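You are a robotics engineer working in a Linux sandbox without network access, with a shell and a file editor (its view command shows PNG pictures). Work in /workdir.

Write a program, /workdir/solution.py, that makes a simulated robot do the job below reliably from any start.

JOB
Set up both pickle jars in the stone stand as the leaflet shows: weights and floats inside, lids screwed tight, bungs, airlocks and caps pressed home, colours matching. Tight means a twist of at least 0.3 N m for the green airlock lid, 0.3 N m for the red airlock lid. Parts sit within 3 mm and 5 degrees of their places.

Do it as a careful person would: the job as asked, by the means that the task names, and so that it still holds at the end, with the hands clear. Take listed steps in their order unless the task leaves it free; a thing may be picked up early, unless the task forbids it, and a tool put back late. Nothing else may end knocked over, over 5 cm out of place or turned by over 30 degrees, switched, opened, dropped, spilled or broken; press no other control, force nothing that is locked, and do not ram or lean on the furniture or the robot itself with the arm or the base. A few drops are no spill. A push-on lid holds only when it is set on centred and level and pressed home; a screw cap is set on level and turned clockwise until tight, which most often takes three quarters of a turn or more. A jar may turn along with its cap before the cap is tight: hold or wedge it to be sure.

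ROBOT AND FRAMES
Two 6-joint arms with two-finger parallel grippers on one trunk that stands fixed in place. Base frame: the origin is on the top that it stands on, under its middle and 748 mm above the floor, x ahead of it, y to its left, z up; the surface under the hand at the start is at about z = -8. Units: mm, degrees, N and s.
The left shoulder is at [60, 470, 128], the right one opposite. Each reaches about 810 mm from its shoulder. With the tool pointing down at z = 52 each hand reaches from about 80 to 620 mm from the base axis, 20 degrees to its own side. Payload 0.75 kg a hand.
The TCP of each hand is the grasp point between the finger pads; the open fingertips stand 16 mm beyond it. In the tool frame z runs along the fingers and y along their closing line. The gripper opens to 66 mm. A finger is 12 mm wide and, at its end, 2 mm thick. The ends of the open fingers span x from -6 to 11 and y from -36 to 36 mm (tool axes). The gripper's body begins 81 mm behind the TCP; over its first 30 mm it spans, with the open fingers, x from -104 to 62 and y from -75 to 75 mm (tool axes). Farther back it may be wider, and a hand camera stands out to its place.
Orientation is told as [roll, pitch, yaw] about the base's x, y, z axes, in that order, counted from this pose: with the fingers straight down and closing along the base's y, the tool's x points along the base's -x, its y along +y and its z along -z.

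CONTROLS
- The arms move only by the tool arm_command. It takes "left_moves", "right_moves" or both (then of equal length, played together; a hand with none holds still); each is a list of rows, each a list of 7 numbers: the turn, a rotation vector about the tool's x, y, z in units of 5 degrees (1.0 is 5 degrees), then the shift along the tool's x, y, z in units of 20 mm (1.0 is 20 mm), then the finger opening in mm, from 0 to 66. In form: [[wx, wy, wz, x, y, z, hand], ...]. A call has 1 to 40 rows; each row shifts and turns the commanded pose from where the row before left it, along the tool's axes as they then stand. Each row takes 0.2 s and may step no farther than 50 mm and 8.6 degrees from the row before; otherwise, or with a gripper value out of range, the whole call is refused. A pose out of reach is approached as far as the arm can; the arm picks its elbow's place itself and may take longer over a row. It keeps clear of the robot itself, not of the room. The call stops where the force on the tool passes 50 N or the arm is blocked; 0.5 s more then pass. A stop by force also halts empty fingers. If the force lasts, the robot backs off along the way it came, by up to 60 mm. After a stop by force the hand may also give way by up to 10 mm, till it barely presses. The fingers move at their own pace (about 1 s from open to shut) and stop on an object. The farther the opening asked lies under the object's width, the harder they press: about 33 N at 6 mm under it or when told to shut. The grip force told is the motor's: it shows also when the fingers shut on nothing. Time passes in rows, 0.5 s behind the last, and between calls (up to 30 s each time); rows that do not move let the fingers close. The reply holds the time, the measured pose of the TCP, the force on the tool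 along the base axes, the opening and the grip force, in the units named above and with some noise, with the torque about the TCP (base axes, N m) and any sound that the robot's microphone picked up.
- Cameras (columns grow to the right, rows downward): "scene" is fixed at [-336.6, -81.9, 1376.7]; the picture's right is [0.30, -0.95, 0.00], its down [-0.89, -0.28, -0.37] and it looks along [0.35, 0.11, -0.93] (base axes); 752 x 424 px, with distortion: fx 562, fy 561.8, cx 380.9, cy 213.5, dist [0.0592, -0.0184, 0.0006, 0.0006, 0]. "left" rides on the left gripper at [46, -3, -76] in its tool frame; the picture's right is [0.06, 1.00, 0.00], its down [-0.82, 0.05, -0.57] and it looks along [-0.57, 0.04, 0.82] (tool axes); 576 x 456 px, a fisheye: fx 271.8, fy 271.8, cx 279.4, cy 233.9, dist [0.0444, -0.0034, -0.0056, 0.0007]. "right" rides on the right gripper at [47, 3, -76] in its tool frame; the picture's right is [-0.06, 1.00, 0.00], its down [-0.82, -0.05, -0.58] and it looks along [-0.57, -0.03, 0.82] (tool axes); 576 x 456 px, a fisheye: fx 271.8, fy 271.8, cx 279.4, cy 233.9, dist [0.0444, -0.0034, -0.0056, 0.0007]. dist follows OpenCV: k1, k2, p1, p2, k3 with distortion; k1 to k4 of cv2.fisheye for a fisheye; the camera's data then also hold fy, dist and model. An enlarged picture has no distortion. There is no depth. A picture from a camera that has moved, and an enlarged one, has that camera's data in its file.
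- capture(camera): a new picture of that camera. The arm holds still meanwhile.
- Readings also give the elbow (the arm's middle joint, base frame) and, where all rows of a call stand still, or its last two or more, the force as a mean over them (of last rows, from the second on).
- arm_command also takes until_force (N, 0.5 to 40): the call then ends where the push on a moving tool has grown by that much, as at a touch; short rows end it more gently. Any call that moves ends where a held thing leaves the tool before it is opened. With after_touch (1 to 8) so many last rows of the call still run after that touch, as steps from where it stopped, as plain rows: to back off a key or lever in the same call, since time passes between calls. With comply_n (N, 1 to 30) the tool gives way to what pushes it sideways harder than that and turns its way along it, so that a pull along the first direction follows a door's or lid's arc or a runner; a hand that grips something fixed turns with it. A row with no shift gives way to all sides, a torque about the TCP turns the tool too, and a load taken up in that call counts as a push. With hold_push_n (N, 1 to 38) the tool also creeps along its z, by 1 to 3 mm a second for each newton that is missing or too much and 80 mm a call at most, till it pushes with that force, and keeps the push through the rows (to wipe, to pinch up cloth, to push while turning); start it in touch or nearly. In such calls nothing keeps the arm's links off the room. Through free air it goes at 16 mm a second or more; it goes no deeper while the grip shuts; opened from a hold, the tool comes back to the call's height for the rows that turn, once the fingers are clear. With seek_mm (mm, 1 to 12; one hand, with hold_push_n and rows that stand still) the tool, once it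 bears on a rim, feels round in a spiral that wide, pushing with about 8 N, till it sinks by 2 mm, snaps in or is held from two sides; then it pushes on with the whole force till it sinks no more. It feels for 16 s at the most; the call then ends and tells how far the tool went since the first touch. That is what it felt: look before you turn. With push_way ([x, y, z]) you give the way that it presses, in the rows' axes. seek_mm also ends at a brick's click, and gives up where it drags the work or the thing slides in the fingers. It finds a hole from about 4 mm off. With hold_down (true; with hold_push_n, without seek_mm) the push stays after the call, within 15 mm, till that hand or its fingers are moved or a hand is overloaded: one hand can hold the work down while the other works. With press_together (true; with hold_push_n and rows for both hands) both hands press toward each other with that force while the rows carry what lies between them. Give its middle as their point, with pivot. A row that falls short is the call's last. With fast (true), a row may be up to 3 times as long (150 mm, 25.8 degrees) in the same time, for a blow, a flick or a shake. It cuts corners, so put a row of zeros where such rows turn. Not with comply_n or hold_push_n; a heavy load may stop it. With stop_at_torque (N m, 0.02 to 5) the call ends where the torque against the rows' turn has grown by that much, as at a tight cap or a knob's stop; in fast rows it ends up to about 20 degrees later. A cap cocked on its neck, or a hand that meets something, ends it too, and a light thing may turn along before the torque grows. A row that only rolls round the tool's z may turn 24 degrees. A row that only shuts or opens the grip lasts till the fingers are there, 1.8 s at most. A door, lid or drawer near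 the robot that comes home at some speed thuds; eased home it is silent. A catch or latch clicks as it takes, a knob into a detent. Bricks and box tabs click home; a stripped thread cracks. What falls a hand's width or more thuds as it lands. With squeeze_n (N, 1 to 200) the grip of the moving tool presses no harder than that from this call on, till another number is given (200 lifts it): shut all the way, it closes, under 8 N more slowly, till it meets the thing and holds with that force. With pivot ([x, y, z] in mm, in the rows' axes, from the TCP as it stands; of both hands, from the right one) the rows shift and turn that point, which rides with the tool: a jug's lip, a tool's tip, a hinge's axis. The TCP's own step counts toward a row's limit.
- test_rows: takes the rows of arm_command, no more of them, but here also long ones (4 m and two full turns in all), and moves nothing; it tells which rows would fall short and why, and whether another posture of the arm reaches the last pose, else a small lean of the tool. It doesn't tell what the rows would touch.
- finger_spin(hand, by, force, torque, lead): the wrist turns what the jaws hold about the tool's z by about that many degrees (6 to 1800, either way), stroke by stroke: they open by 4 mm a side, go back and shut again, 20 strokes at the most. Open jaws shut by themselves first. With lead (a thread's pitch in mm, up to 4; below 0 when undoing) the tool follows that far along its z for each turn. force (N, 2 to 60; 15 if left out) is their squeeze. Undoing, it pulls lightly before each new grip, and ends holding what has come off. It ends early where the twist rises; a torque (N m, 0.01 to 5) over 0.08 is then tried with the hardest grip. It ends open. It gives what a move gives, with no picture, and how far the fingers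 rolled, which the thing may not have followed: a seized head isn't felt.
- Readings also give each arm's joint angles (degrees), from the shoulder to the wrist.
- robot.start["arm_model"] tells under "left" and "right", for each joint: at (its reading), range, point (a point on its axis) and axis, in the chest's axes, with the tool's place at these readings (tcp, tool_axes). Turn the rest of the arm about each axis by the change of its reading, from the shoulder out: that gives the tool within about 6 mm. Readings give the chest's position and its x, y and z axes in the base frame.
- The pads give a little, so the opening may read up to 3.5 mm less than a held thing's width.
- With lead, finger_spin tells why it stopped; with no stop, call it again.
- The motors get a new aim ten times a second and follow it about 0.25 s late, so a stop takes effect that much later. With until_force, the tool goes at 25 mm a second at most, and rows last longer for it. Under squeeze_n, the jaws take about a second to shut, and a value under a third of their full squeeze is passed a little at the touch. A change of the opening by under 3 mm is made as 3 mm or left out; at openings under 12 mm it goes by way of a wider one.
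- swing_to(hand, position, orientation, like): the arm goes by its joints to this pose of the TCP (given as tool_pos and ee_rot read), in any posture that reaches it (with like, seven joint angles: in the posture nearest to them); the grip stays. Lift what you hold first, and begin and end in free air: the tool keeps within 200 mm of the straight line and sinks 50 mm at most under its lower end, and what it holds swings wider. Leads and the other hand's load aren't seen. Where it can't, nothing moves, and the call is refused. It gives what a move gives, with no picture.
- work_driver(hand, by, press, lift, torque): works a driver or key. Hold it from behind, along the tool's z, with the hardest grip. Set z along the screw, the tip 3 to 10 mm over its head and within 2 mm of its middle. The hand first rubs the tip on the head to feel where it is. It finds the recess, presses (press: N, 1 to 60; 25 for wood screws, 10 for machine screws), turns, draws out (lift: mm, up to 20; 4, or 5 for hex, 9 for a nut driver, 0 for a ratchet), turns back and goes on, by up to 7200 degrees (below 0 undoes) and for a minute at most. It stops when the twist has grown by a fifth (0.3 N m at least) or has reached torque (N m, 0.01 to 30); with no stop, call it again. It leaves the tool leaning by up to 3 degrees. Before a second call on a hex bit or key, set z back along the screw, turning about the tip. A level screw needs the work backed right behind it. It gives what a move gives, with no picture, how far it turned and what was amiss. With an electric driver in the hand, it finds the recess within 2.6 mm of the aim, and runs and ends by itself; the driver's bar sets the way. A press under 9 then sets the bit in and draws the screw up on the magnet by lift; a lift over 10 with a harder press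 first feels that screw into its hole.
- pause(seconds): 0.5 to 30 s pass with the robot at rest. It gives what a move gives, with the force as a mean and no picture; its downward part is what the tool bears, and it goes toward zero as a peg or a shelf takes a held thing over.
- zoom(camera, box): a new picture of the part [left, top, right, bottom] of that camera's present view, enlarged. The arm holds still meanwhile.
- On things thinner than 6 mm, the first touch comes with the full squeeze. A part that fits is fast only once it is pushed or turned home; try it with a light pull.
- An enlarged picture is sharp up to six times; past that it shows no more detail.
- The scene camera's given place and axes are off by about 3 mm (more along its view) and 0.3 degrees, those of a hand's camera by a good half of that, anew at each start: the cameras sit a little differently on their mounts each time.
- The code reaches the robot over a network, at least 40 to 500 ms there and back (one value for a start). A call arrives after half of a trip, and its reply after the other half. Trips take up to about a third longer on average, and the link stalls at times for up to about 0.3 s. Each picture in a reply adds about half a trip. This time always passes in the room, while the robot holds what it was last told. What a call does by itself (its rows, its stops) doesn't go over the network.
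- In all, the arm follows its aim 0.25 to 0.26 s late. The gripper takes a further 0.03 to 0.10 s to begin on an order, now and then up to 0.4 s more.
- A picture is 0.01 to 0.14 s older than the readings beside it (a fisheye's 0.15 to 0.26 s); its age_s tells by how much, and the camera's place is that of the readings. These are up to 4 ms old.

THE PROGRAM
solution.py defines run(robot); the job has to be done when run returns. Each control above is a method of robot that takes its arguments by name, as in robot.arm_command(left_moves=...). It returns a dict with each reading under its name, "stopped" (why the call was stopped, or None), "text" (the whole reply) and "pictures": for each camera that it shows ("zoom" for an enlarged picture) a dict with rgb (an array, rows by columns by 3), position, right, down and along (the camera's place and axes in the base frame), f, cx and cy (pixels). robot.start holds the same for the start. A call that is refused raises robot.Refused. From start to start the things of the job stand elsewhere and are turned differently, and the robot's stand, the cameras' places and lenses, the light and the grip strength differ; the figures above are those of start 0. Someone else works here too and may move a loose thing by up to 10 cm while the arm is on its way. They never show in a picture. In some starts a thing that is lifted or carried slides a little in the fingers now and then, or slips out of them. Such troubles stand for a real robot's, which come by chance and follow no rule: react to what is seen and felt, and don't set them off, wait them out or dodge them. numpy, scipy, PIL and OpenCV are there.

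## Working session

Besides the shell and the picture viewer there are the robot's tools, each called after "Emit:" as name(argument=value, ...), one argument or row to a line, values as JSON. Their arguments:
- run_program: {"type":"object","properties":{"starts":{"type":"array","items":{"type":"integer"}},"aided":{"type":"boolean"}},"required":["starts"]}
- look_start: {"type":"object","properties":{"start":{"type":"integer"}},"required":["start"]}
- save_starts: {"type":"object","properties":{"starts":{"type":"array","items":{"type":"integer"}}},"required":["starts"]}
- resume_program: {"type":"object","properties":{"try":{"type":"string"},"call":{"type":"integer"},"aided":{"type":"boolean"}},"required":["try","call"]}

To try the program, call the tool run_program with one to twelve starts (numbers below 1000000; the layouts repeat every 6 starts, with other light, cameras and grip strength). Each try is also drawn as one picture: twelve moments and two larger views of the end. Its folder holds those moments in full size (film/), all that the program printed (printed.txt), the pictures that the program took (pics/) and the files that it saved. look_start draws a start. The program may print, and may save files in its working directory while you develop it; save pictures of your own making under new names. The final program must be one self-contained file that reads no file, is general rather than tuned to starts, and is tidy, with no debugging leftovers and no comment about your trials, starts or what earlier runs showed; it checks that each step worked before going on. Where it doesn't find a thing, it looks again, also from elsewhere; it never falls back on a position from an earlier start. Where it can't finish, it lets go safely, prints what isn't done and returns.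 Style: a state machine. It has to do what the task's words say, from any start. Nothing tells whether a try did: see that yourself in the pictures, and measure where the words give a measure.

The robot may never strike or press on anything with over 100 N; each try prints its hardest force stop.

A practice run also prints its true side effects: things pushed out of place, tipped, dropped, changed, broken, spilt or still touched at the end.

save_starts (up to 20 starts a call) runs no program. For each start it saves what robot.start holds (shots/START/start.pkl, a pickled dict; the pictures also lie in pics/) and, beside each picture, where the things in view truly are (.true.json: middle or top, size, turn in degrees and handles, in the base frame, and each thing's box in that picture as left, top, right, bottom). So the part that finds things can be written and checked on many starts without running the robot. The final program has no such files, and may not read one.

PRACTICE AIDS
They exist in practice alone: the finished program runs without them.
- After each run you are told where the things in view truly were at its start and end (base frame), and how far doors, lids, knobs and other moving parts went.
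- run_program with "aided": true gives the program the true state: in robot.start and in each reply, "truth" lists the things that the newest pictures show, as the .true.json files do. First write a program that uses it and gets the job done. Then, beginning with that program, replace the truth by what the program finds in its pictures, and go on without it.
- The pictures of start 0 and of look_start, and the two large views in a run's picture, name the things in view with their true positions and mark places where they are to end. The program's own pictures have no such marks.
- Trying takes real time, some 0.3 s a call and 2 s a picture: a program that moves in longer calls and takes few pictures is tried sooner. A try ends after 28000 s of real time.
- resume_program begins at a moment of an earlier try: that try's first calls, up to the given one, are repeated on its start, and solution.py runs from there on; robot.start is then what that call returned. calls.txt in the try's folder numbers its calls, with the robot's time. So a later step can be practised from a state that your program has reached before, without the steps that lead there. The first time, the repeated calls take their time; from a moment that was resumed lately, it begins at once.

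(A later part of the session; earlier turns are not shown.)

```bash
cd /workdir && cat src/f_job.py
```

```text
# ---------------------------------------------------------------------------- the job

# rest: the foot's height over the board as laid out; hold: the TCP's height over the foot;
# width and squeeze: of the grip; onto: what the part sits on; mouth and seat: the foot's height
# over that one's foot where it enters and when it is home; short: how far above home it comes
# to lie, or is let go, before it is screwed or pressed or drops.
Handling = collections.namedtuple('Handling', 'rest hold width squeeze onto mouth seat short')
STEPS = {
    'jar': Handling(0, 92, 58, FULL_SQUEEZE, 'stand', STAND_HEIGHT, POCKET_FLOOR, 0),
    'weight': Handling(0, 30, 13, 25, 'jar', 132, 104, 0),
    'lid': Handling(0, 19.5, 58, FULL_SQUEEZE, 'jar', 132, 119, 6),
    'bung': Handling(1.3, 26.5, 25, 7, 'lid', 22, 15, 1.2),
    'airlock': Handling(2, 66, 33, 20, 'bung', 19, 1.6, 1.2),
    'float': Handling(0, 41.5, 22, 12, 'airlock', 73, 33, 17),
    'cap': Handling(0, 18.5, 39, 20, 'airlock', 73, 64.3, 1.2),
}
# Push fits: the opening of the fingertips that press on the part, and the height they press at.
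TAMPING = {'bung': (16, 19), 'airlock': (0, 64), 'cap': (16, 12)}
# Places of the left hand from where it looks for things; the right hand's are mirrored.
LOOKOUTS = [(130, 245, 275), (30, 200, 250), (215, 165, 275), (170, 50, 260), (250, 280, 250),
            (50, 290, 220), (130, 150, 250), (150, 260, 190), (250, 90, 270)]
AXIS_X = 2  # where a part's axis lies between the pads
BINDING, TIGHT_ENOUGH, TIGHT = 0.18, 0.39, 0.48  # as read, with the wrist's own friction
THREAD_PITCH, HARDEST_PUSH, JAR_LOAD, TRIES = 4, 40, 7, 6


class Setback(Exception):
    """A step did not work out."""


class Kit:
    """One jar with its parts, and the arm that sets it up."""

    def __init__(self, arm, stand):
        self.arm, self.route, self.stand = arm, Route(arm), stand
        self.parts = {kind: arm.world.new(kind) for kind in STEPS}
        self.done = []

    def paint(self, colour):
        for part in self.parts.values():
            part.colour = colour

    def base_of(self, part):
        return self.parts.get(STEPS[part.kind].onto, self.stand)

    def socket(self, part, x):
        """The foot of what the part sits on, on the part's axis."""
        pose = self.base_of(part).at(x)
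        side = np.sign(pose[1, 0]) * self.arm.outward * (part.kind == 'jar')
        return pose @ frame((side * POCKET_PITCH, 0, 0))

    def travel(self, goal):
        if self.route.travel(goal):
            raise Setback('the hand was stopped on its way')

    def go_over(self, x, y, z):
        self.travel(pointing_down((x, y, z), -90 * self.arm.outward))

    def park(self):
        self.go_over(170, 330 * self.arm.outward, max(self.arm.pose[2, 3], 200))


class Job:
    """The state machine: each state does one step and returns the state that comes next."""

    def __init__(self, robot):
        self.robot, self.world = robot, World()
        self.stand = self.world.new('stand')
        self.kits = [Kit(Arm(robot, side, self.world), self.stand) for side in ('left', 'right')]
        self.plan = [(kit, kind) for kind in STEPS for kit in self.kits]
        self.kit = self.arm = self.part = self.how = None
        self.source = None  # the hand's pose where it took the part
        self.spin = 0.0  # the part's yaw on its base
        self.turned = self.twist = 0.0  # how far and how hard the lid has been turned
        self.setbacks = 0

    def run(self):
        state = self.survey
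        while state is not None:
            state = self.advance(state)

    def advance(self, state):
        try:
            return state()
        except (Setback, self.robot.Refused) as trouble:
            print(f'{self.part or "survey"}: {trouble}')
            self.setbacks += 1
            if self.setbacks > TRIES + 1 or self.part is None:
                return self.report
            return self.recover if self.setbacks < TRIES else self.give_up

    # ------------------------------------------------------------------------ looking

    def look(self, *things, points=None):
        """Takes a close picture of these things. Returns for each whether it is there."""
        if points is None:
            points = np.vstack([thing.corners(10) for thing in things])
        view = self.arm.picture(None if self.part.holder and self.part.kind == 'jar' else points)
        seen = [self.world.observe(view, thing, variances(4, 4, 5, 5) if thing.holder
                                   else variances(4, 3, 1.5, 4)) for thing in things]
        for other in self.world.landmarks(view):
            if other not in things:
                self.world.observe(view, other)
        return seen

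    def look_round(self, kit, lookouts, wanted, doubt=0.3):
        """Goes from lookout to lookout until each wanted thing has been seen from two of them."""
        sure = set()
        for x, y, z in lookouts:
            kit.go_over(x, y, z)
            view = kit.arm.picture(np.array(list(itertools.product((x - 140, x + 140),
                                                                   (y - 140, y + 140), (0, 60)))))
            for thing in self.world.landmarks(view):
                slack = variances(3, 1, 2 * (thing.kind == 'airlock'), 6) if thing in wanted else None
                seen = self.world.observe(view, thing, slack)
                if seen:
                    sure.add(thing)
                elif seen is False and thing in wanted and thing not in sure:
                    thing.anchor = None
            for thing in wanted:
                if thing.anchor is None:
                    self.find(kit, view, thing, (x, y), doubt)
            if sure.issuperset(wanted):
                return

    def find(self, kit, view, thing, middle, doubt):
        """Searches one picture. The lid tells the colour of its kit."""
        if thing is self.stand:
            self.world.find(view, thing, middle, 200, 0)
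        elif thing.colour:
            self.world.find(view, thing, middle, 200, BOARD + STEPS[thing.kind].rest, doubt)
        elif thing.kind == 'lid':
            for colour in ('green', 'red', None):
                kit.paint(colour)
                if colour and self.world.find(view, thing, middle, 200, BOARD, doubt):
                    break

    # ------------------------------------------------------------------------ the part at hand

    def socket(self):
        return self.kit.socket(self.part, self.world.belief.x)

    def fitting(self, height, turn=0.0):
        """The hand's pose that holds the part on its axis, with its foot at this height."""
        return self.socket() @ upright((0, 0, height), self.spin + turn) @ inverse(self.part.pose)

    def gripping(self, yaw):
        return pointing_down(carry(self.part.pose, (0, 0, self.how.hold)), yaw) @ frame((-AXIS_X, 0, 0))

    def in_socket(self):
        return inverse(self.socket()) @ self.part.place

    def height(self):
        return self.in_socket()[2, 3]

    def is_in(self):
        """Whether the part has gone into, or over, what it sits on."""
        across, height = np.linalg.norm(self.in_socket()[:2, 3]), self.height()
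        return across < 5 and -8 < height - self.how.seat < self.how.short + 3

    def overlap(self):
        """How far the fingertips reach down past the part's top."""
        return self.part.shape.height - self.how.hold + 16

    def yaws_for(self, thing):
        """The hand's possible yaws: a jar has to be taken and set down square."""
        if self.part.kind == 'jar':
            return wrap(yaw_of(thing.pose), 90) + np.array([-90, 0, 90])
        return np.arange(-130, 131, 10)

    def holds(self):
        give = 12 if self.part.kind == 'bung' else 4.5
        return self.arm.grip == 0 and -give < self.arm.opening - self.how.width < 3

    def check_hold(self):
        if not self.holds():
            raise Setback('it is not between the fingers')

    def rise(self, height):
        self.arm.go(lifted(self.arm.pose, height), 70)

    def take_hold(self):
        """Shuts the fingers on the part, which from then on is known in the tool's frame."""
        arm, part = self.arm, self.part
        arm.set_grip(0, squeeze_n=self.how.squeeze)
        self.check_hold()

        def in_hand(x):
            pose = inverse(arm.linkage.tool(arm.joints, x)) @ part.at(x)
            pose[1, 3] -= carry(pose, (0, 0, self.how.hold - 8))[1]
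            return pose

        part.define(in_hand, variances(0.7, 0.7, 1, 1.5), arm)
        arm.load = JAR_LOAD * (part.kind == 'jar')

    def let_go(self, fall=0.0):
        arm, part = self.arm, self.part
        part.define(lambda x: lifted(arm.linkage.tool(arm.joints, x) @ part.at(x), -fall),
                    variances(1.2, 1.5, 0.7, 2))
        arm.load = 0
        arm.set_grip(min(OPEN, self.how.width + (8 if part.kind == 'weight' else 12)))

    def push_until_snap(self, pose_at, height, lowest):
        """Pushes harder and harder, until the part is heard to snap home or something slides."""
        for push in range(10, HARDEST_PUSH + 15, 5):
            if 'snap' in self.arm.heard or self.arm.force[2] > HARDEST_PUSH or height() < lowest:
                break
            if self.arm.go(pose_at(height()), 25, push=push, rest=2):
                break
        hardest = self.arm.force[2]
        self.arm.go(pose_at(height()), 25, push=3)
        return hardest

    # ------------------------------------------------------------------------ states

    def survey(self):
        for kit in self.kits:
            self.world.calibrate_mount(kit.arm.wide_view)
        for kit in sorted(self.kits, key=lambda kit: -abs(kit.arm.pose[1, 3])):
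            kit.arm.go(pointing_down((250, 400 * kit.arm.outward, 280), 0))
        for kit in self.kits:
            wanted = [kit.parts[kind] for kind in ('lid', 'cap', 'bung', 'weight', 'float', 'airlock', 'jar')]
            self.look_round(kit, np.array(LOOKOUTS) * (1, kit.arm.outward, 1), wanted + [self.stand])
            kit.park()
        return self.next_part if self.stand.anchor is not None else self.report

    def next_part(self):
        if self.kit is not None:
            self.kit.park()
        if not self.plan:
            return self.report
        self.kit, kind = self.plan.pop(0)
        self.arm, self.part, self.how = self.kit.arm, self.kit.parts[kind], STEPS[kind]
        self.setbacks = self.turned = self.twist = 0
        for thing in self.world.things:
            thing.loosen(variances(0.5, 0, 0, 0.3))
        return self.approach if self.part.anchor is not None else self.search

    def search(self):
        """Looks for the part: first over where it was last, then from all the lookouts."""
        lookouts = list(np.array(LOOKOUTS) * (1, self.arm.outward, 1))
        if self.part.anchor is not None:
            x, y = self.part.place[:2, 3]
            lookouts.sort(key=lambda lookout: np.hypot(lookout[0] - x, lookout[1] - y))
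        self.part.anchor = self.part.holder = None
        self.arm.grip, self.arm.load = OPEN, 0
        self.look_round(self.kit, lookouts, [self.part], doubt=6)
        if self.part.anchor is None:
            raise Setback('it is not to be seen standing upright')
        return self.approach

    def approach(self):
        """Brings the open fingers over the part, and makes sure twice that it is still there."""
        arm, part = self.arm, self.part
        arm.grip = min(OPEN, self.how.width + (12 if part.kind == 'weight' else 20))
        part.loosen(variances(1, 0.3, 1 * (part.kind == 'airlock'), 3))
        yaw = self.kit.route.best_yaw(self.gripping(0)[:3, 3], [part], self.yaws_for(part))
        self.spin = yaw - yaw_of(part.pose)
        self.kit.travel(lifted(self.gripping(yaw), self.overlap() + 50))
        for gap in (10, None):
            if not self.look(part)[0]:
                raise Setback('it is not where it was')
            if gap:
                arm.go(lifted(self.gripping(yaw_of(part.pose) + self.spin), self.overlap() + gap), 100)
        return self.pick

    def pick(self):
        arm, tip = self.arm, (AXIS_X, 0, 12)
        self.source = self.gripping(yaw_of(self.part.pose) + self.spin)
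        arm.line_up(lifted(self.source, self.overlap() + 8), tip, 1.3, 5)
        if arm.go(lifted(self.source, 3), 50) or arm.offset(self.source, tip)[2] < -9:
            raise Setback('the fingers met something')
        arm.line_up(self.source, tip, 1, 1.3)
        self.take_hold()
        if self.is_in():
            return self.fasten
        self.rise(35)
        self.check_hold()
        return self.bring

    def bring(self):
        """Carries the part over its place, and looks at both from aside and from right above."""
        kit, part, how = self.kit, self.part, self.how
        base, spot = kit.base_of(part), carry(self.socket(), (0, 0, how.seat + how.hold))
        if part.kind == 'lid':
            yaw = self.stroke()[0]
        else:
            yaw = kit.route.best_yaw(spot, [self.stand, *kit.done], self.yaws_for(base))
        self.spin = wrap(yaw - yaw_of(base.pose @ inverse(part.pose)))
        if part.kind == 'jar':
            self.spin -= wrap(self.spin, 90)
        kit.travel(self.fitting(how.mouth + 30) @ frame((-25, 0, 0)))
        self.check_hold()
        seen = self.look_at_mouth()[0]
        self.arm.go(self.fitting(how.mouth + 13), 70)
        if not (self.look_at_mouth()[0] or seen):
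            return self.find_stand
        return self.insert

    def look_at_mouth(self):
        base = self.kit.base_of(self.part)
        mouth = carry(self.socket(), loop(circle(min(base.shape.radius, 36) + 6, 8), self.how.mouth))
        return self.look(base, self.part, points=np.vstack([mouth, self.part.corners(4)]))

    def find_stand(self):
        """The free hand looks for the stand anew; what is set up in it has gone along with it."""
        self.kit.park()
        helper, = (kit for kit in self.kits if kit is not self.kit)
        lookouts = sorted(np.array(LOOKOUTS) * (1, helper.arm.outward, 1), key=lambda at: abs(at[1]))
        old = self.stand.pose
        self.look_round(helper, lookouts[:4], [self.stand])
        if self.stand.anchor is None:
            self.stand.define(lambda x: old, variances(4, 2, 0.5, 3))
        helper.park()
        raise Setback('its place was not where it had been')

    def insert(self):
        """Lowers the part in small steps, and pushes a little where it stops too early."""
        arm, how = self.arm, self.how
        goal, push = how.seat + how.short, 0
        self.check_hold()
        arm.line_up(self.fitting(how.mouth + 4), self.part.pose[:3, 3], rise=2)
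        arm.heard = ''
        while self.height() > goal + 0.7 and push <= 9:
            before = self.height()
            step = 6 if before > how.mouth - 4 else 11
            arm.go(self.fitting(max(before - step, goal - 1)), 25, push=push)
            push = push + 3 if before - self.height() < 1 else min(push, 3)
        self.check_hold()
        self.look_at_mouth()
        if not self.is_in():
            raise Setback('it did not go in')
        return self.fasten

    def fasten(self):
        if self.part.kind == 'lid':
            return self.screw
        return self.press if self.part.kind in TAMPING else self.release

    def stroke(self):
        """The hand's yaws between which it can turn the lid clockwise."""
        yaws = np.arange(-130, 131, 5)
        spot = carry(self.socket(), (0, 0, self.how.seat + self.how.hold))
        tight = yaws[self.kit.route.free_yaws(spot, [self.stand, self.part, *self.kit.done], yaws) < 8]
        return min([*tight[tight > 30], 135]) - 5, max([*tight[tight < -30], -135]) + 5

    def turn(self, angle, push, **options):
        """Turns the lid clockwise along its thread. Returns why the arm stopped early, or None."""
        before, self.spin = yaw_of(self.arm.pose), yaw_of(self.in_socket())
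        stopped = self.arm.go([self.fitting(self.height() - THREAD_PITCH * a / 360, -a)
                               for a in np.linspace(0, angle, int(abs(angle) / 15) + 2)[1:]],
                              200, push=push, rest=2, **options)
        self.turned += before - yaw_of(self.arm.pose)
        self.check_hold()
        return stopped

    def screw(self):
        """Turns the lid, stroke by stroke, until it begins to bind."""
        arm, (first, last) = self.arm, self.stroke()
        while self.turned < 900:
            if yaw_of(arm.pose) < last + 10:
                self.regrip(first)
            if self.turn(yaw_of(arm.pose) - last, 3, stop_at_torque=0.13) or arm.torque[2] > BINDING:
                return self.tighten
        raise Setback('its thread does not take')

    def tighten(self):
        """Winds the wrist up by a few degrees at a time. The push keeps the stand from turning."""
        arm, last, twists = self.arm, self.stroke()[1], [0]
        if yaw_of(arm.pose) < last + 40:
            self.regrip(last + 70)
        while twists[-1] < TIGHT and len(twists) < 14 and np.argmax(twists) > len(twists) - 5:
            wound = max((arm.joints - arm.aim)[5] / DEG, 0)
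            self.turn(wound + (4 if twists[-1] < 0.33 else 2), 7)
            twists.append(arm.torque[2])
        arm.go(arm.pose, push=0)
        self.twist = max(twists)
        if self.twist < BINDING:
            return self.screw
        if self.twist < TIGHT_ENOUGH:
            raise Setback('it does not get tight')
        return self.release

    def regrip(self, yaw):
        self.spin = yaw_of(self.in_socket())
        poses = [self.fitting(self.height(), a) for a in np.linspace(0, yaw - yaw_of(self.arm.pose), 12)]
        self.arm.set_grip(OPEN)
        self.arm.go(poses, 210)
        self.arm.line_up(poses[-1], self.part.pose[:3, 3], 1.2, 1.5)
        self.arm.set_grip(0)
        self.check_hold()

    def press(self):
        self.arm.set_grip(0, squeeze_n=FULL_SQUEEZE)
        self.push_until_snap(self.fitting, self.height, self.how.seat - 3)
        return self.release

    def release(self):
        if self.part.kind in ('weight', 'float'):
            self.arm.line_up(self.fitting(self.height()), self.part.pose[:3, 3], 1, 3)
        self.let_go(self.height() - self.how.seat)
        self.rise(self.overlap() + 25)
        return self.check

    def check(self):
        seen = self.look(self.part)[0]
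        if not seen:
            self.arm.go(lifted(self.arm.pose, 15) @ frame((-25, 0, 0)), 70)
            seen = self.look(self.part)[0]
        off = self.in_socket()[:3, 3] - (0, 0, self.how.seat)
        if not seen or np.linalg.norm(off[:2]) > 3 or abs(off[2]) > 3 or tilt_of(self.in_socket()) > 5:
            raise Setback('it does not sit in its place')
        if self.part.kind in TAMPING and 'snap' not in self.arm.heard:
            return self.tamp
        if self.part.kind == 'lid' and self.twist < TIGHT_ENOUGH:
            return self.approach
        self.kit.done.append(self.part)
        return self.next_part

    def tamp(self):
        """Presses the part home from above with the fingertips."""
        arm, tip = self.arm, np.array([3.5, 0, 16])
        opening, top = TAMPING[self.part.kind]
        touch = pointing_down(carry(self.part.pose, (0, 0, top)), yaw_of(arm.pose)) @ frame(-tip)
        arm.set_grip(opening, squeeze_n=FULL_SQUEEZE)
        arm.go(lifted(touch, self.part.shape.height - top + 6), 50)
        arm.line_up(lifted(touch, 4), tip)
        arm.go(lifted(touch, -1), 25, push=0)
        self.push_until_snap(functools.partial(lifted, touch), lambda: -arm.offset(touch, tip)[2], -6)
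        self.rise(40)
        arm.set_grip(min(OPEN, self.how.width + 12))
        if 'snap' not in arm.heard:
            raise Setback('it did not snap home')
        return self.check

    def recover(self):
        if self.part.holder and self.is_in():
            return self.release
        if self.part.holder and self.holds():
            self.rise(np.clip(self.how.mouth + 15 - self.height(), 5, 40))
            return self.bring
        self.arm.grip = min(OPEN, self.how.width + 12)
        self.rise(40)
        return self.search

    def give_up(self):
        self.plan = [(kit, kind) for kit, kind in self.plan if kit is not self.kit]
        if self.part.holder:
            if self.holds() and not self.is_in():
                self.kit.travel(lifted(self.source, 30))
                self.arm.go(self.source, 40)
            self.let_go()
        self.rise(self.overlap() + 25)
        return self.next_part

    def report(self):
        left = [str(part) for kit in self.kits for part in kit.parts.values() if part not in kit.done]
        print('Not done: ' + ', '.join(left) if left else 'Both jars are set up.')


def run(robot):
    Job(robot).run()
```

```bash
cd /workdir && cat src/c_world.py src/e_room.py
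```

```text
# ---------------------------------------------------------------------------- estimation

def variances(shift, rise, tilt, turn):
    """Covariance of a twist: sideways and upward in mm, tilt and turn in degrees."""
    return np.diag(np.square([shift, shift, rise, tilt * DEG, tilt * DEG, turn * DEG]))


class Belief:
    """Mean and covariance of everything that is estimated."""

    def __init__(self):
        self.x, self.cov = np.zeros(0), np.zeros((0, 0))

    def add(self, sigmas):
        indices = np.arange(len(sigmas)) + len(self.x)
        self.x = np.r_[self.x, np.zeros(len(sigmas))]
        self.cov = np.pad(self.cov, (0, len(sigmas)))
        self.cov[indices, indices] = np.square(sigmas)
        return indices

    def replace(self, indices, rows, noise):
        """The errors of these entries become rows @ (all errors) plus noise."""
        cross = rows @ self.cov
        cross[:, indices] = cross @ rows.T + noise
        self.cov[indices], self.cov[:, indices] = cross, cross.T

    def absorb(self, pose_of, rows, fit):
        gain = self.cov @ rows.T @ np.linalg.inv(fit.spread)
        target = fit.expected @ nudge(rows @ gain @ fit.twist)
        self.x = self.x + gain @ fit.twist
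        self.x += gain @ between(pose_of(self.x), target)
        self.cov -= gain @ (fit.spread - fit.remaining) @ gain.T
        self.cov = (self.cov + self.cov.T) / 2


class Linkage:
    """One arm's chain of joints, with the errors that its readings don't show."""

    JOINTS = [0, 1, 3, 4, 5, 6]
    OFFSET, GAIN, SAG = slice(0, 6), slice(6, 12), slice(12, 14)
    LINKS, LOCAL, MOUNT = slice(14, 44), slice(44, 50), slice(50, 56)
    LOCAL_NOISE = variances(0.9, 0.9, 0.2, 0.15)

    def __init__(self, start, side, belief):
        model, chest = start['arm_model'][side], np.array(start['chest position'])
        self.zero, self.limits, axes, points = (np.array(model[key], float)[self.JOINTS]
                                                for key in ('at', 'range', 'axis', 'point'))
        self.zero, self.limits = self.zero * DEG, self.limits * DEG
        self.axes, self.points = unit(axes), points + chest
        self.tool_at_zero = frame(model['tcp'] + chest,
                                  Rotation.from_matrix(np.transpose(model['tool_axes'])).as_rotvec())
        self.lens = inverse(read_pose(start, side)) @ camera_pose(start['pictures'][side])
        self.belief, self.last_look = belief, self.zero
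        self.indices = belief.add(np.r_[
            [3 * DEG] * 6, [1 * DEG] * 6, [1 * DEG] * 2, [4] * 3, [1 * DEG] * 3,
            ([1] * 3 + [0.3 * DEG] * 3) * 4, np.diag(self.LOCAL_NOISE) ** 0.5,
            [1.3, 1.3, 1.8], [0.2 * DEG] * 3])

    def chain(self, joints, x=None):
        """The pose of each joint's link and of the tool: as read, or with the errors in x."""
        error = np.zeros(len(self.indices)) if x is None else x[self.indices]
        angles = (joints - self.zero) * (1 + error[self.GAIN]) + error[self.OFFSET]
        angles[1:3] += error[self.SAG] * np.sin([joints[1], joints[1] + joints[2]])
        flaws = np.r_[error[self.LINKS], error[self.LOCAL]].reshape(6, 6)
        pose, links, previous = np.eye(4), [], np.zeros(3)
        for axis, point, angle, flaw in zip(self.axes, self.points, angles, flaws):
            pose = pose @ frame(point - previous + flaw[:3], flaw[3:]) @ frame(turn=axis * angle)
            links.append(pose)
            previous = point
        return links, pose @ frame(-previous) @ self.tool_at_zero

    def tool(self, joints, x=None):
        return self.chain(joints, x)[1]

    def mount(self, x):
        return self.lens @ nudge(x[self.indices[self.MOUNT]])

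    def solve(self, goal, joints, x=None, tip=None):
        """The joint angles near the given ones that put the tool at goal.

        With tip, a point of the tool, the wrist stays as it is and only that point is placed.
        """
        used, offset = (6, np.eye(4)) if tip is None else (3, frame(tip))
        for _ in range(25):
            links, tool = self.chain(joints, x)
            tool = tool @ offset
            miss = (between(tool, goal @ offset).reshape(2, 3) @ tool[:3, :3].T).ravel()
            axes = np.array([link[:3, :3] @ axis for link, axis in zip(links, self.axes)])
            levers = tool[:3, 3] - np.array([link[:3, 3] for link in links])
            jacobian = np.c_[np.cross(axes, levers), axes].T
            step = np.pad(np.linalg.solve(jacobian[:used, :used], miss[:used]), (0, 6 - used))
            joints = joints + step * min(1, 0.5 / (abs(step).max() + 1e-12))
            if abs(step).max() < 1e-3:
                break
        return joints

    def forget(self, travel):
        """The local error fades, and a new one grows, as the arm travels this many mm."""
        kept, local = np.exp(-0.5 * (travel / 110) ** 2), self.indices[self.LOCAL]
        self.belief.x[local] *= kept
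        self.belief.replace(local, kept * np.eye(len(self.belief.x))[local],
                            (1 - kept ** 2) * self.LOCAL_NOISE)

    def look_from(self, joints):
        self.forget(np.linalg.norm((joints - self.last_look) * (400, 400, 400, 200, 200, 0)))
        self.last_look = joints


def read_pose(reply, side):
    turn = Rotation.from_euler('xyz', reply[side + '_ee_rot'], degrees=True)
    return frame(reply[side + '_tool_pos'], turn.as_rotvec()) @ DOWN


def camera_pose(picture):
    axes = np.transpose([picture[key] for key in ('right', 'down', 'along')])
    return frame(picture['position'], Rotation.from_matrix(axes).as_rotvec())


class Thing:
    """A part's estimated pose: in the room, or in the tool's frame while an arm holds it."""

    def __init__(self, belief, kind, colour=None):
        self.belief, self.kind, self.colour, self.shape = belief, kind, colour, SHAPES[kind]
        self.indices = belief.add(np.ones(6))
        self.anchor = self.holder = None

    def __str__(self):
        return f'{self.colour} {self.kind}' if self.colour else self.kind

    @property
    def looks(self):
        """The colour that its face shows."""
        if self.kind == 'jar':
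            return {'green': 'tomato', 'red': 'pepper'}[self.colour]
        return 'pale' if self.kind in ('stand', 'weight', 'float') else self.colour

    def at(self, x):
        return self.anchor @ nudge(x[self.indices])

    @property
    def pose(self):
        return self.at(self.belief.x)

    @property
    def place(self):
        """The pose in the room, held or not."""
        return self.holder.pose @ self.pose if self.holder else self.pose

    def corners(self, margin):
        size = self.shape.radius + margin
        return carry(self.place, np.vstack([loop(circle(size, 8), z) for z in (0, self.shape.height)]))

    def define(self, pose_of, noise, holder=None):
        """From now on the thing is at pose_of(state), give or take noise."""
        x = self.belief.x
        anchor, rows = pose_of(x), slopes(pose_of, x, range(len(x)))
        self.belief.replace(self.indices, rows, noise)
        self.anchor, self.holder = anchor, holder
        x[self.indices] = 0

    def loosen(self, noise):
        self.belief.cov[np.ix_(self.indices, self.indices)] += noise


SUPPORT = {'stand': 0.72, 'jar': 0.48, 'weight': 0.55, 'lid': 0.55, 'bung': 0.55, 'airlock': 0.6,
           'float': 0.5, 'cap': 0.6}


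class World:
    """All that the robot knows of the room, and how pictures add to it."""

    def __init__(self):
        self.belief, self.things, self.arms = Belief(), [], []
        self.table_index = self.belief.add([8])[0]

    def table(self, x):
        return x[self.table_index] - 8

    def new(self, kind, colour=None):
        self.things.append(Thing(self.belief, kind, colour))
        return self.things[-1]

    def camera(self, view, x):
        return view.arm.linkage.tool(view.joints, x) @ view.arm.linkage.mount(x)

    def in_camera(self, view, thing, x):
        if thing.holder is view.arm:
            return inverse(view.arm.linkage.mount(x)) @ thing.at(x)
        return inverse(self.camera(view, x)) @ thing.at(x)

    def in_view(self, view):
        return [t for t in self.things if t.anchor is not None and t.holder in (None, view.arm)]

    def finger(self, view, side, x):
        return inverse(view.arm.linkage.mount(x)) @ frame((0, side * view.arm.opening / 2, 0))

    def calibrate_mount(self, view):
        """Finds where the camera truly sits on the hand, from the outline of the open fingers."""
        linkage = view.arm.linkage

        def jaws(x):
            return inverse(linkage.mount(x))

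        rows = slopes(jaws, self.belief.x, linkage.indices[Linkage.MOUNT])
        fit = Fit(view, OPEN_JAWS, jaws(self.belief.x), rows @ self.belief.cov @ rows.T, []).run()
        if fit is not None and fit.support > 0.7:
            self.belief.absorb(jaws, rows, fit)

    def screens(self, view, thing):
        x = self.belief.x
        return ([(FINGERS[side], self.finger(view, side, x)) for side in FINGERS]
                + [(POST, inverse(self.camera(view, x)))]
                + [(other.shape, self.in_camera(view, other, x))
                   for other in self.in_view(view) if other is not thing])

    def match(self, view, thing, slack=None):
        """Fits the thing where it is expected, or up to about slack (a covariance) from there."""
        pose_of = functools.partial(self.in_camera, view, thing)
        rows = slopes(pose_of, self.belief.x, np.r_[view.arm.linkage.indices, thing.indices])
        spread = rows @ self.belief.cov @ rows.T
        if slack is not None:
            spread += rows[:, thing.indices] @ slack @ rows[:, thing.indices].T
        fit = Fit(view, thing.shape, pose_of(self.belief.x), spread, self.screens(view, thing))
        return pose_of, rows, fit.run()

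    def merit(self, thing, fit):
        """The share of the edges that the picture bears out, or 0 if the fit isn't believable."""
        if fit is None or fit.support < SUPPORT[thing.kind] or fit.surprise > 5.5:
            return 0.0
        if thing.holder or thing.kind == 'jar':
            return fit.support
        plain = thing.kind != 'cap' or fit.mottle() < 0.1
        return fit.support * (plain and fit.colour_share(thing.looks) > 0.45)

    def observe(self, view, thing, slack=None):
        """True if the thing is there, False if it isn't, None if the picture can't tell.

        With slack, it may also have moved by about that much.
        """
        pose_of, rows, fit = self.match(view, thing)
        if slack is not None and self.merit(thing, fit) < 0.85:
            moved = self.match(view, thing, slack)[2]
            if self.merit(thing, moved) > self.merit(thing, fit) + 0.1:
                thing.loosen(slack)
                fit = moved
        if not self.merit(thing, fit):
            return False if fit is not None and fit.share > 0.45 else None
        self.belief.absorb(pose_of, rows, fit)
        return True

    def landmarks(self, view):
        """The things that stand wholly in the picture."""
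        back = inverse(self.camera(view, self.belief.x))
        return [thing for thing in self.in_view(view) if thing.holder is None
                and view.shows(view.project(carry(back, thing.corners(0)))).mean() > 0.6]

    def candidates(self, view, thing, middle, reach, level):
        """Places and yaws within reach of middle where the picture resembles the thing."""
        shape, back = thing.shape, inverse(self.camera(view, self.belief.x))
        ticks = np.arange(-reach, reach, 4.0 if thing.kind in ('stand', 'jar') else 2.0)
        grid = np.stack(np.meshgrid(ticks + middle[0], ticks + middle[1], level), -1).reshape(-1, 3)
        grid = grid[view.shows(view.project(carry(back, grid + (0, 0, shape.height))), 8)]
        coloured = likeness(view.rgb, thing.looks)
        for other in self.in_view(view):
            if other is not thing and other.kind != 'stand':
                outline = carry(self.in_camera(view, other, self.belief.x), np.vstack(other.shape.lines))
                if outline[:, 2].min() > 10:
                    cv2.fillConvexPoly(coloured, cv2.convexHull(np.int32(view.project(outline))), 0)
        points, ways, numbers = shape.edges(np.array([0, 0, 300.0]), shape.radius / 4)
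        top = points[:, 2] > shape.height - 6
        found = []
        for yaw in range(0, 180, 5) if thing.kind == 'stand' else [0]:
            def pixels(places, local):
                return view.project(carry(back, places[:, None] + carry(upright((0, 0, 0), yaw), local)))
            share = view.nearest(coloured, pixels(grid, shape.face)).mean(1)
            likely = share > (0.25 if thing.kind == 'jar' else 0.6)
            places, score = grid[likely], share[likely]
            if thing.kind != 'jar':
                here = pixels(places, points[top])
                normals = unit(pixels(places, (points + ways)[top]) - here)[..., ::-1] * (1, -1)
                score = view.edgeness(here, normals, shape.faint, 1 + (thing.kind == 'stand')).mean(1)
            found.append(np.c_[places, np.full(len(places), yaw), score])
        found, chosen = np.vstack(found), []
        while len(found) and len(chosen) < 7:
            best = found[found[:, 4].argmax()]
            near = np.linalg.norm(found[:, :2] - best[:2], axis=1) < min(shape.radius, 25)
            if thing.kind == 'jar':
                best = found[near & (found[:, 4] > 0.9 * best[4])].mean(0)
            chosen += [best[:4] + (0, 0, 0, yaw)
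                       for yaw in (range(-30, 50, 15) if thing.kind == 'jar' else [0])]
            found = found[~near]
        return chosen

    def put_on_ray(self, view, thing, place, rest, doubt):
        """Stands the thing, rest above the table, where the picture shows this place."""
        height = thing.shape.height * (0.6 if thing.kind == 'jar' else 1)
        camera = self.camera(view, self.belief.x)
        sighted = inverse(camera) @ upright(place[:3] + (0, 0, height), place[3])

        def standing(x):
            camera = self.camera(view, x)
            eye, point = camera[:3, 3], (camera @ sighted)[:3, 3]
            level = self.table(x) + rest + height + x[thing.indices[2]]
            hit = eye + (point - eye) * (level - eye[2]) / (point[2] - eye[2])
            return upright(hit - (0, 0, height), yaw_of(camera @ sighted))

        self.belief.x[thing.indices] = 0
        self.belief.replace(thing.indices, np.zeros((6, len(self.belief.x))), np.eye(6) * doubt ** 2)
        shift, turn = {'jar': (4, 5), 'stand': (3, 3)}.get(thing.kind, (1.5, 1))
        thing.define(standing, variances(shift, 0.1, 1.5 if thing.kind == 'airlock' else 0.2, turn))

    def find(self, view, thing, middle, reach, rest, doubt=0.3):
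        """Searches the picture for the thing, standing rest (give or take doubt) over the table."""
        others = [t.pose[:2, 3] for t in self.in_view(view) if t is not thing and t.holder is None]
        rated = []
        for place in self.candidates(view, thing, middle, reach, self.table(self.belief.x) + rest):
            if all(np.linalg.norm(place[:2] - other) > 22 for other in others):
                self.put_on_ray(view, thing, place, rest, doubt)
                fit = self.match(view, thing)[2]
                if (fit is not None and self.merit(thing, fit) * fit.share > SUPPORT[thing.kind]
                        and fit.colour_share(thing.looks) > 0.45):
                    rated.append((fit.support, len(rated), place))
        if rated:
            self.put_on_ray(view, thing, max(rated)[2], rest, doubt)
        if not (rated and self.observe(view, thing)):
            thing.anchor = None
        return thing.anchor is not None


# ---------------------------------------------------------------------------- keeping clear

class Route:
    """Plans where one hand, with what it carries, can be without touching anything."""

    def __init__(self, arm):
        self.arm, self.world = arm, arm.world

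    def slabs(self):
        """The hand as boxes in the tool's axes: x from, x to, half width, height over the TCP."""
        jaw = (self.arm.grip or self.arm.opening) / 2
        slabs = [(-8, 14, jaw + 8, -16), (-22, 21, jaw + 18, 12), (-26, 22, jaw + 45, 32),
                 (20, 66, 25, 55), (-104, 62, 75, 78)]
        for load in self.world.things:
            if load.holder is self.arm:
                size = load.shape.radius + 3
                slabs.append((-size, size, size, -load.pose[2, 3]))
        return np.array(slabs, float)

    def obstacles(self, ignored):
        """Upright cylinders: x, y, radius, top."""
        things = [(*t.pose[:2, 3], t.shape.radius, t.pose[2, 3] + t.shape.height)
                  for t in self.world.things
                  if t.anchor is not None and t.holder is None and t not in ignored]
        return np.array(things + [(0, 0, 50, 80), (0, 0, 24, 900)])

    def gaps(self, pose, ignored=()):
        """For each obstacle and slab: the gap sideways, and the TCP height that clears its top."""
        obstacles, slabs = self.obstacles(ignored), self.slabs()
        x, y = ((obstacles[:, :2] - pose[:2, 3]) @ pose[:2, :2]).T[..., None]
        gaps = np.hypot(np.maximum(np.maximum(slabs[:, 0] - x, x - slabs[:, 1]), 0),
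                        np.maximum(abs(y) - slabs[:, 2], 0)) - obstacles[:, 2:3]
        return gaps, obstacles[:, 3:] - slabs[:, 3]

    def room(self, pose, ignored):
        gaps, heights = self.gaps(pose, ignored)
        return np.maximum(gaps, pose[2, 3] - heights).min()

    def free_yaws(self, position, ignored, yaws):
        """How much room the hand has at each yaw; none where the wrist can't take that yaw."""
        rooms = []
        for yaw in yaws:
            way = position[:2] - self.arm.linkage.points[0, :2]
            roll = wrap(yaw - np.arctan2(way[1], way[0]) / DEG, 720)
            rooms.append(self.room(pointing_down(position, yaw), ignored) if abs(roll) < 162 else -99)
        return np.array(rooms)

    def best_yaw(self, position, ignored, yaws=range(-130, 131, 10)):
        """The yaw with enough room that best points the hand's bulk across the table."""
        yaws = np.array(yaws, float)
        merit = np.minimum(self.free_yaws(position, ignored, yaws), 22)
        return yaws[np.argmax(merit - 0.03 * abs(yaws + 90 * self.arm.outward))]

    def travel(self, goal, speed=170):
        """Goes up, across and down to goal. Returns why the arm stopped early, or None."""
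        start = self.arm.pose
        count = int(max(np.linalg.norm((goal - start)[:2, 3]) / 25, abs(yaw_of(goal) - yaw_of(start)) / 15))
        poses, height = [], max(start[2, 3], goal[2, 3])
        for t in np.linspace(0, 1, count + 2):
            pose = pointing_down(start[:3, 3] + t * (goal - start)[:3, 3],
                                 yaw_of(start) + t * (yaw_of(goal) - yaw_of(start)))
            while 0 < t < 1 and self.gaps(pose)[0][-1].min() < 8:
                pose[:2, 3] += 3 * unit(pose[:2, 3])
            gaps, heights = self.gaps(pose)
            height = max(height, *(heights[:-1][gaps[:-1] < 25] + 22), 0)
            poses.append(pose)
        return self.arm.go([lifted(pose, height - pose[2, 3]) for pose in poses] + [goal], speed)
```

```bash
cd /workdir && cat src/b_vision.py
```

```text
# ---------------------------------------------------------------------------- pictures

class View:
    """One picture of a hand camera, with its lens and the arm's joint angles."""

    def __init__(self, picture, arm, joints):
        self.arm, self.joints = arm, joints
        self.focal = np.array([picture['f'], picture.get('fy', picture['f'])])
        self.centre = np.array([picture['cx'], picture['cy']])
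        self.fisheye = picture['dist'] if picture.get('model') == 'fisheye' else None
        self.size = np.array(picture['rgb'].shape[1::-1])
        self.rgb = cv2.GaussianBlur(picture['rgb'].astype(np.float32), (0, 0), 0.8)
        self._tensors = {}

    def project(self, points):
        """Pixels of points given in the camera's frame."""
        across, depth = points[..., :2], points[..., 2:]
        if self.fisheye is None:
            return across / np.maximum(depth, 1e-3) * self.focal + self.centre
        radius = np.linalg.norm(across, axis=-1, keepdims=True) + 1e-9
        angle = np.minimum(np.arctan2(radius, depth), 1.3)
        bent = angle * np.polyval([*self.fisheye[::-1], 1], angle ** 2)
        return across * bent / radius * self.focal + self.centre

    def flow(self, pose, points):
        """Pixel motion (n x 2 x 6) of a thing's points for a twist of the thing."""
        here = self.project(carry(pose, points))
        shift = np.stack([self.project(carry(pose, points + 0.01 * axis)) - here
                          for axis in np.eye(3)], -1) / 0.01
        return np.concatenate([shift, np.cross(points[:, None], shift)], -1)

    def shows(self, pixels, margin=4):
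        inside = np.all((pixels > margin) & (pixels < self.size - 1 - margin), axis=-1)
        if self.fisheye is not None:
            inside &= np.linalg.norm(pixels - self.centre, axis=-1) < 1.03 * self.focal[0]
        return inside

    def sample(self, pixels):
        """Colours at a two-dimensional array of pixels."""
        return cv2.remap(self.rgb, pixels.astype(np.float32), None, cv2.INTER_CUBIC,
                         borderMode=cv2.BORDER_REPLICATE)

    def nearest(self, image, pixels):
        index = np.clip(np.rint(pixels), 0, self.size - 1).astype(np.int32)
        return image[index[..., 1], index[..., 0]]

    def edgeness(self, pixels, normals, faint, blur=1):
        """From 0 to 1: how clearly an edge with this normal runs through each pixel."""
        if blur not in self._tensors:
            image = cv2.GaussianBlur(self.rgb, (0, 0), 0.7 * blur)
            gx, gy = (cv2.Sobel(image, -1, *order, scale=blur ** 0.5 / 8)
                      for order in ((1, 0), (0, 1)))
            self._tensors[blur] = np.dstack([(a * b).sum(2)
                                             for a, b in ((gx, gx), (gx, gy), (gy, gy))])
        xx, xy, yy = np.moveaxis(self.nearest(self._tensors[blur], pixels), -1, 0)
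        nx, ny = np.moveaxis(normals.astype(np.float32), -1, 0)
        across = xx * nx * nx + 2 * xy * nx * ny + yy * ny * ny
        excess = np.maximum(np.sqrt(abs(across)) - 2 * np.sqrt(abs(xx + yy - across)), 0)
        return excess / (excess + faint)

    def edge_offsets(self, pixels, normals, reach, faint):
        """Distance along each normal to the likeliest edge, and that edge's weight."""
        steps = np.arange(-reach - 1, reach + 1.01, 0.5)
        line = pixels[:, None] + steps[:, None] * normals[:, None]
        side = (normals[:, ::-1] * (1, -1))[:, None]
        profile = sum(self.sample(line + k * side) for k in (-2, 0, 2)) / 3
        slope = np.linalg.norm(profile[:, 2:] - profile[:, :-2], axis=2)
        before, here, after = slope[:, :-2], slope[:, 1:-1], slope[:, 2:]
        merit = np.sqrt(here) * np.exp(-(steps[2:-2] / reach) ** 2)
        merit[(here < before) | (here <= after)] = 0
        best = np.arange(len(pixels)), merit.argmax(1)
        bend = np.minimum(before[best] - 2 * here[best] + after[best], -1e-6)
        offsets = steps[2:-2][best[1]] + np.clip((before - after)[best] / bend / 4, -0.5, 0.5)
        clarity = self.edgeness(pixels + offsets[:, None] * normals, normals, faint)
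        return offsets, clarity * (merit[best] > 0)


def tint(rgb):
    """Logarithms of red and of blue over green."""
    logs = np.log(np.maximum(rgb, 0) + 8)
    return logs[..., 0] - logs[..., 1], logs[..., 2] - logs[..., 1]


def has_colour(rgb, colour):
    red, blue = tint(rgb)
    if colour == 'green':
        return (red < -0.24) & (blue < -0.22)
    if colour == 'red':
        return (red > 0.4) & (blue > -0.45)
    if colour == 'tomato':
        return (red < 0.15) & (blue < -0.36)
    if colour == 'pepper':
        return red > 0.28
    return (abs(red) < 0.22) & (blue > -0.27) & (rgb[..., 1] > 50)


def likeness(rgb, colour):
    """From 0 to 1 for each pixel. Pickles behind glass are told from the wood around them."""
    like = has_colour(rgb, colour).astype(np.float32)
    if colour in ('tomato', 'pepper'):
        red, blue = tint(rgb)
        wood = np.median(np.r_[red[(blue < -0.15) & (rgb[..., 1] > 50)], 0.2])
        like *= np.clip((red - wood) / (0.6 if colour == 'pepper' else -0.25), 0, 1)
    return like


# ---------------------------------------------------------------------------- shapes

def circle(radius, count=96):
    angles = np.arange(count) * 2 * np.pi / count
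    return radius * np.c_[np.cos(angles), np.sin(angles)]


def rounded_square(half, corner):
    arc = circle(corner, 40)
    return arc + (half - corner) * np.sign(arc + 1e-6 * arc[:, ::-1] * (-1, 1))


def loop(outline, height):
    points = np.c_[outline, np.full(len(outline), height)]
    return np.vstack([points, points[:1]])


def rectangle(middle, half_x, half_y, height):
    """Four lines that stop short of the corners."""
    corners = loop(np.array([(1, 1), (-1, 1), (-1, -1), (1, -1)]) * (half_x, half_y)
                   + (middle, 0), height)
    return [np.array([a + 4 * unit(b - a), b - 4 * unit(b - a)])
            for a, b in zip(corners, corners[1:])]


class Shape:
    """What a thing looks like, about the middle of its foot.

    lines: sharp edges; walls: (outline, low, high), seen by their silhouettes;
    tubes: (inner radius, outer radius, low, high) and hull: what hides other things;
    face: points that show its colour; faint: the contrast to expect of its edges.
    """

    def __init__(self, lines, walls=(), tubes=(), hull=None, face=(), faint=3.0):
        self.lines, self.walls, self.tubes = lines, walls, tubes
        self.planes = None if hull is None else ConvexHull(hull).equations
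        self.face, self.faint = np.array(face, float), faint
        corners = np.vstack(lines)
        self.height = corners[:, 2].max()
        self.radius = np.linalg.norm(corners[:, :2], axis=1).max()

    def edges(self, eye, spacing):
        """Points on the edges as seen from eye, their directions and their lines' numbers."""
        lines = list(self.lines)
        for outline, low, high in self.walls:
            rays = outline - eye[:2]
            if np.linalg.norm(eye[:2]) > 1.1 * np.linalg.norm(outline, axis=1).max():
                bearing = (rays @ (eye[1], -eye[0])) / (rays @ -eye[:2])
                lines += [np.array([(*outline[k], low + 1), (*outline[k], high - 1)])
                          for k in (bearing.argmin(), bearing.argmax())]
        points, ways, numbers = [], [], []
        for number, line in enumerate(lines):
            along = np.r_[0, np.linalg.norm(np.diff(line, axis=0), axis=1).cumsum()]
            count = int(np.clip(along[-1] / spacing, 2, 64))
            marks = (np.arange(count) + 0.5) / count * along[-1]
            behind, ahead = (np.stack([np.interp(marks + d, along, c) for c in line.T], 1)
                             for d in (-0.3, 0.3))
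            points.append((behind + ahead) / 2)
            ways.append(unit(ahead - behind))
            numbers += [number] * count
        return np.vstack(points), np.vstack(ways), np.array(numbers)

    def hides(self, points, eye, margin):
        """Whether the thing, grown by margin, lies between eye and each point."""
        rays = eye - points
        hidden = np.zeros(len(points), bool)
        for inner, outer, low, high in self.tubes:
            ends = (np.array([[low - margin], [high + margin]]) - points[:, 2]) / (rays[:, 2] + 1e-9)
            first, last = np.clip(np.sort(ends, axis=0), 0, 1)
            closest = -(points * rays)[:, :2].sum(1) / ((rays[:, :2] ** 2).sum(1) + 1e-9)
            near, a, b = (np.linalg.norm((points + t[:, None] * rays)[:, :2], axis=1)
                          for t in (np.clip(closest, first, last), first, last))
            hidden |= (last > first) & (near < outer + margin) & (np.maximum(a, b) > inner - margin)
        if self.planes is not None:
            outside = points @ self.planes[:, :3].T + self.planes[:, 3] - margin
            rate = rays @ self.planes[:, :3].T + 1e-9
            first = np.where(rate < 0, -outside / rate, 0).max(1)
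            hidden |= np.where(rate > 0, -outside / rate, 1).min(1) > np.maximum(first, 0)
        return hidden


def turned_shape(rings, tubes, face, **looks):
    """A round thing: its rings and those of its face are (radius, height)."""
    return Shape([loop(circle(r), z) for r, z in rings],
                 [(circle(outer), low, high) for _, outer, low, high in tubes if high - low > 6],
                 tubes, face=np.vstack([loop(circle(r, 10), z)[:-1] for r, z in face]), **looks)


POCKET_PITCH, POCKET_FLOOR, STAND_HEIGHT, BOARD = 52, 12, 34, 10
JAR_BODY = rounded_square(29.1, 13.3)

SHAPES = {
    'stand': Shape(
        rectangle(0, 97.7, 45.5, STAND_HEIGHT) + rectangle(POCKET_PITCH, 30.8, 30.8, STAND_HEIGHT)
        + rectangle(-POCKET_PITCH, 30.8, 30.8, STAND_HEIGHT),
        hull=list(itertools.product((-97, 97), (-45, 45), (0, STAND_HEIGHT))),
        face=[(x, y, STAND_HEIGHT) for x in (-90, -45, 0, 45, 90) for y in (-38, 38)]),
    'jar': Shape(
        [loop(circle(25.1), 132), loop(circle(21.9), 132), loop(JAR_BODY, 104.5), loop(JAR_BODY, 0)],
        [(JAR_BODY, 8, 104)], hull=np.vstack([loop(JAR_BODY[::3], z) for z in (0, 103.5)]),
        face=[(x, y, z) for x in (-11, 11) for y in (-11, 11) for z in (40, 65, 90)],
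        faint=1.2),
    'weight': turned_shape([(19, 11.3), (5, 26)], [(0, 19, 0, 11.3), (0, 6.5, 11.3, 24.5)],
                           [(13, 11.3)], faint=2.0),
    'lid': turned_shape([(29, 18), (29, 0), (14, 22), (9.4, 22)],
                        [(9.4, 29, 0, 18), (9.4, 14, 18, 22)], [(22, 18)]),
    'bung': turned_shape([(12.5, 19), (4.75, 17.9), (12.5, 7)], [(4.75, 12.5, 7, 19)], [(9, 19)]),
    'airlock': turned_shape([(16.5, 73), (14.1, 73), (16.5, 20), (3.4, 64)],
                            [(14.1, 16.5, 20, 73)], [(2, 64), (9, 64), (15, 73)], faint=2.0),
    'float': turned_shape([(9, 34), (11, 32), (11, 0)], [(0, 11, 0, 32)], [(5, 34)], faint=2.0),
    'cap': turned_shape([(17.5, 12), (19.5, 10), (19.5, 0)], [(0, 19.5, 0, 10)],
                        [(2, 12), (9, 12), (14, 12)]),
}

# One finger in the tool's axes; y counts outward from the plane of its tip.
FINGER_EDGES = np.array([[(8, 0, 15.8), (0, -0.1, 15.9)], [(-0.6, -0.2, 13.7), (-18.9, 4.2, -43.4)],
                         [(10, 0.8, 14.3), (17.2, 9.7, -16.4)]])
FINGER_HULL = np.array([(9.5, 0, 16), (-0.5, 0, 16), (9.5, 2, 16), (-0.5, 2, 16), (-26, 6.4, -60),
                        (18, 4, -30), (20.5, 15.9, -30), (22, 45, -55), (-24, 45, -60)])
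FINGERS = {side: Shape(FINGER_EDGES * (1, side, 1), hull=FINGER_HULL * (1, side, 1))
           for side in (-1, 1)}
OPEN_JAWS = Shape([(line + (0, 33, 0)) * (1, side, 1) for side in (-1, 1) for line in FINGER_EDGES])
POST = turned_shape([(50, 80)], [(0, 50, -10, 80), (0, 32, 80, 900)], [(40, 80)])


# ---------------------------------------------------------------------------- fitting

class Fit:
    """Fits the edges of a shape to a picture.

    pose is where the shape is expected in the camera's frame, spread the covariance of a
    twist from there, and screens are the (shape, pose) of whatever may hide it.
    """

    def __init__(self, view, shape, pose, spread, screens):
        self.view, self.shape, self.expected, self.screens = view, shape, pose, screens
        self.spread = spread + np.diag([0.1 ** 2] * 3 + [(0.15 * DEG) ** 2] * 3)
        self.twist, self.support = np.zeros(6), 0.0
        self.pixel = np.linalg.norm(pose[:3, 3]) / view.focal[0]
        self.choose_points()

    @property
    def pose(self):
        return self.expected @ nudge(self.twist)

    def in_sight(self, points):
        seen = carry(self.pose, points)
        visible = self.view.shows(self.view.project(seen))
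        for shape, pose in self.screens:
            back = inverse(pose)
            visible &= ~shape.hides(carry(back, seen), back[:3, 3], 0.5 + 2 * self.pixel)
        return visible

    def choose_points(self):
        eye = inverse(self.pose)[:3, 3]
        points, ways, numbers = self.shape.edges(eye, 4 * self.pixel)
        open_to_eye = ~self.shape.hides(points, eye, -0.3)
        keep = open_to_eye & self.in_sight(points)
        self.points, self.ways, self.numbers = points[keep], ways[keep], numbers[keep]
        self.share = keep.sum() / max(open_to_eye.sum(), 1) if keep.sum() >= 12 else 0.0

    def linearise(self):
        self.pixels = self.view.project(carry(self.pose, self.points))
        self.flow = self.view.flow(self.pose, self.points)
        self.normals = unit(np.einsum('nij,nj->ni', self.flow[..., :3], self.ways))[:, ::-1] * (1, -1)
        self.gain = np.einsum('ni,nij->nj', self.normals, self.flow)

    def scan(self):
        """Tries a grid of twists, coarse to fine, along the ways that change the picture most."""
        self.linearise()
        root = np.linalg.cholesky(self.spread)
        power, ways = np.linalg.eigh(root.T @ self.gain.T @ self.gain @ root / len(self.points))
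        sigma = np.sqrt(np.maximum(power, 1e-9))
        reach, middles = 3.5 * sigma, [np.zeros(6)]
        thin = slice(None, None, len(self.points) // 120 + 1)
        flow = (self.flow[thin] @ root @ ways / sigma).astype(np.float32)
        while reach.max() > 1.5:
            step = 1.0
            while np.prod(2 * np.floor(reach / step) + 1) * len(middles) > 12000:
                step *= 1.25
            axes = [np.arange(-n, n + 1) * step for n in np.floor(reach / step)]
            grid = np.stack(np.meshgrid(*axes), -1).reshape(-1, 6)
            grid = np.vstack([grid + middle for middle in middles])
            pixels = self.pixels[thin] + np.einsum('nij,gj->gni', flow, grid.astype(np.float32))
            score = self.view.edgeness(pixels, self.normals[thin], self.shape.faint,
                                       int(np.ceil(step / 1.6))).mean(1)
            score -= 0.004 * ((grid / sigma) ** 2).sum(1)
            middles = grid[np.argsort(-score)[:1 if step == 1 else 12]]
            reach = np.minimum(reach, step)
        self.twist = root @ ways @ (middles[0] / sigma)

    def refine(self, reach):
        """Moves the edges onto the picture's; each line may lie a little off as a whole."""
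        self.linearise()
        offsets, weights = self.view.edge_offsets(self.pixels, self.normals, reach, self.shape.faint)
        design = np.c_[self.gain, self.numbers[:, None] == np.unique(self.numbers)]
        wanted = offsets + self.gain @ self.twist
        stiffness = np.eye(design.shape[1]) / (0.25 ** 2 + (0.12 / self.pixel) ** 2)
        stiffness[:6, :6] = np.linalg.inv(self.spread)
        left = offsets
        for _ in range(4):
            agreement = weights / (1 + (left / (0.4 * reach)) ** 2) ** 2
            weighted = design.T * agreement / 0.6 ** 2
            normal = weighted @ design + stiffness
            solution = np.linalg.solve(normal, weighted @ wanted)
            left = wanted - design @ solution
        self.twist, self.remaining = solution[:6], np.linalg.inv(normal)[:6, :6]
        self.support = np.mean(np.minimum(2 * weights, 1) * (abs(left) < 0.9))
        self.surprise = np.sqrt(self.twist @ stiffness[:6, :6] @ self.twist)

    def run(self):
        """Returns the fit itself, or None where too little of the shape is in sight."""
        for stage in (self.scan, *(functools.partial(self.refine, r) for r in (3.5, 2.5, 2))):
            if self.share < 0.2:
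                return None
            stage()
            self.choose_points()
        return self

    def face_colours(self):
        face = self.shape.face[self.in_sight(self.shape.face)]
        return self.view.nearest(self.view.rgb, self.view.project(carry(self.pose, face)))

    def colour_share(self, colour):
        colours = self.face_colours()
        return has_colour(colours, colour).mean() if len(colours) else 1.0

    def mottle(self):
        """How unevenly bright the face is."""
        colours = self.face_colours()
        return np.log(colours.sum(1) + 24).std() if len(colours) else 0.0
```

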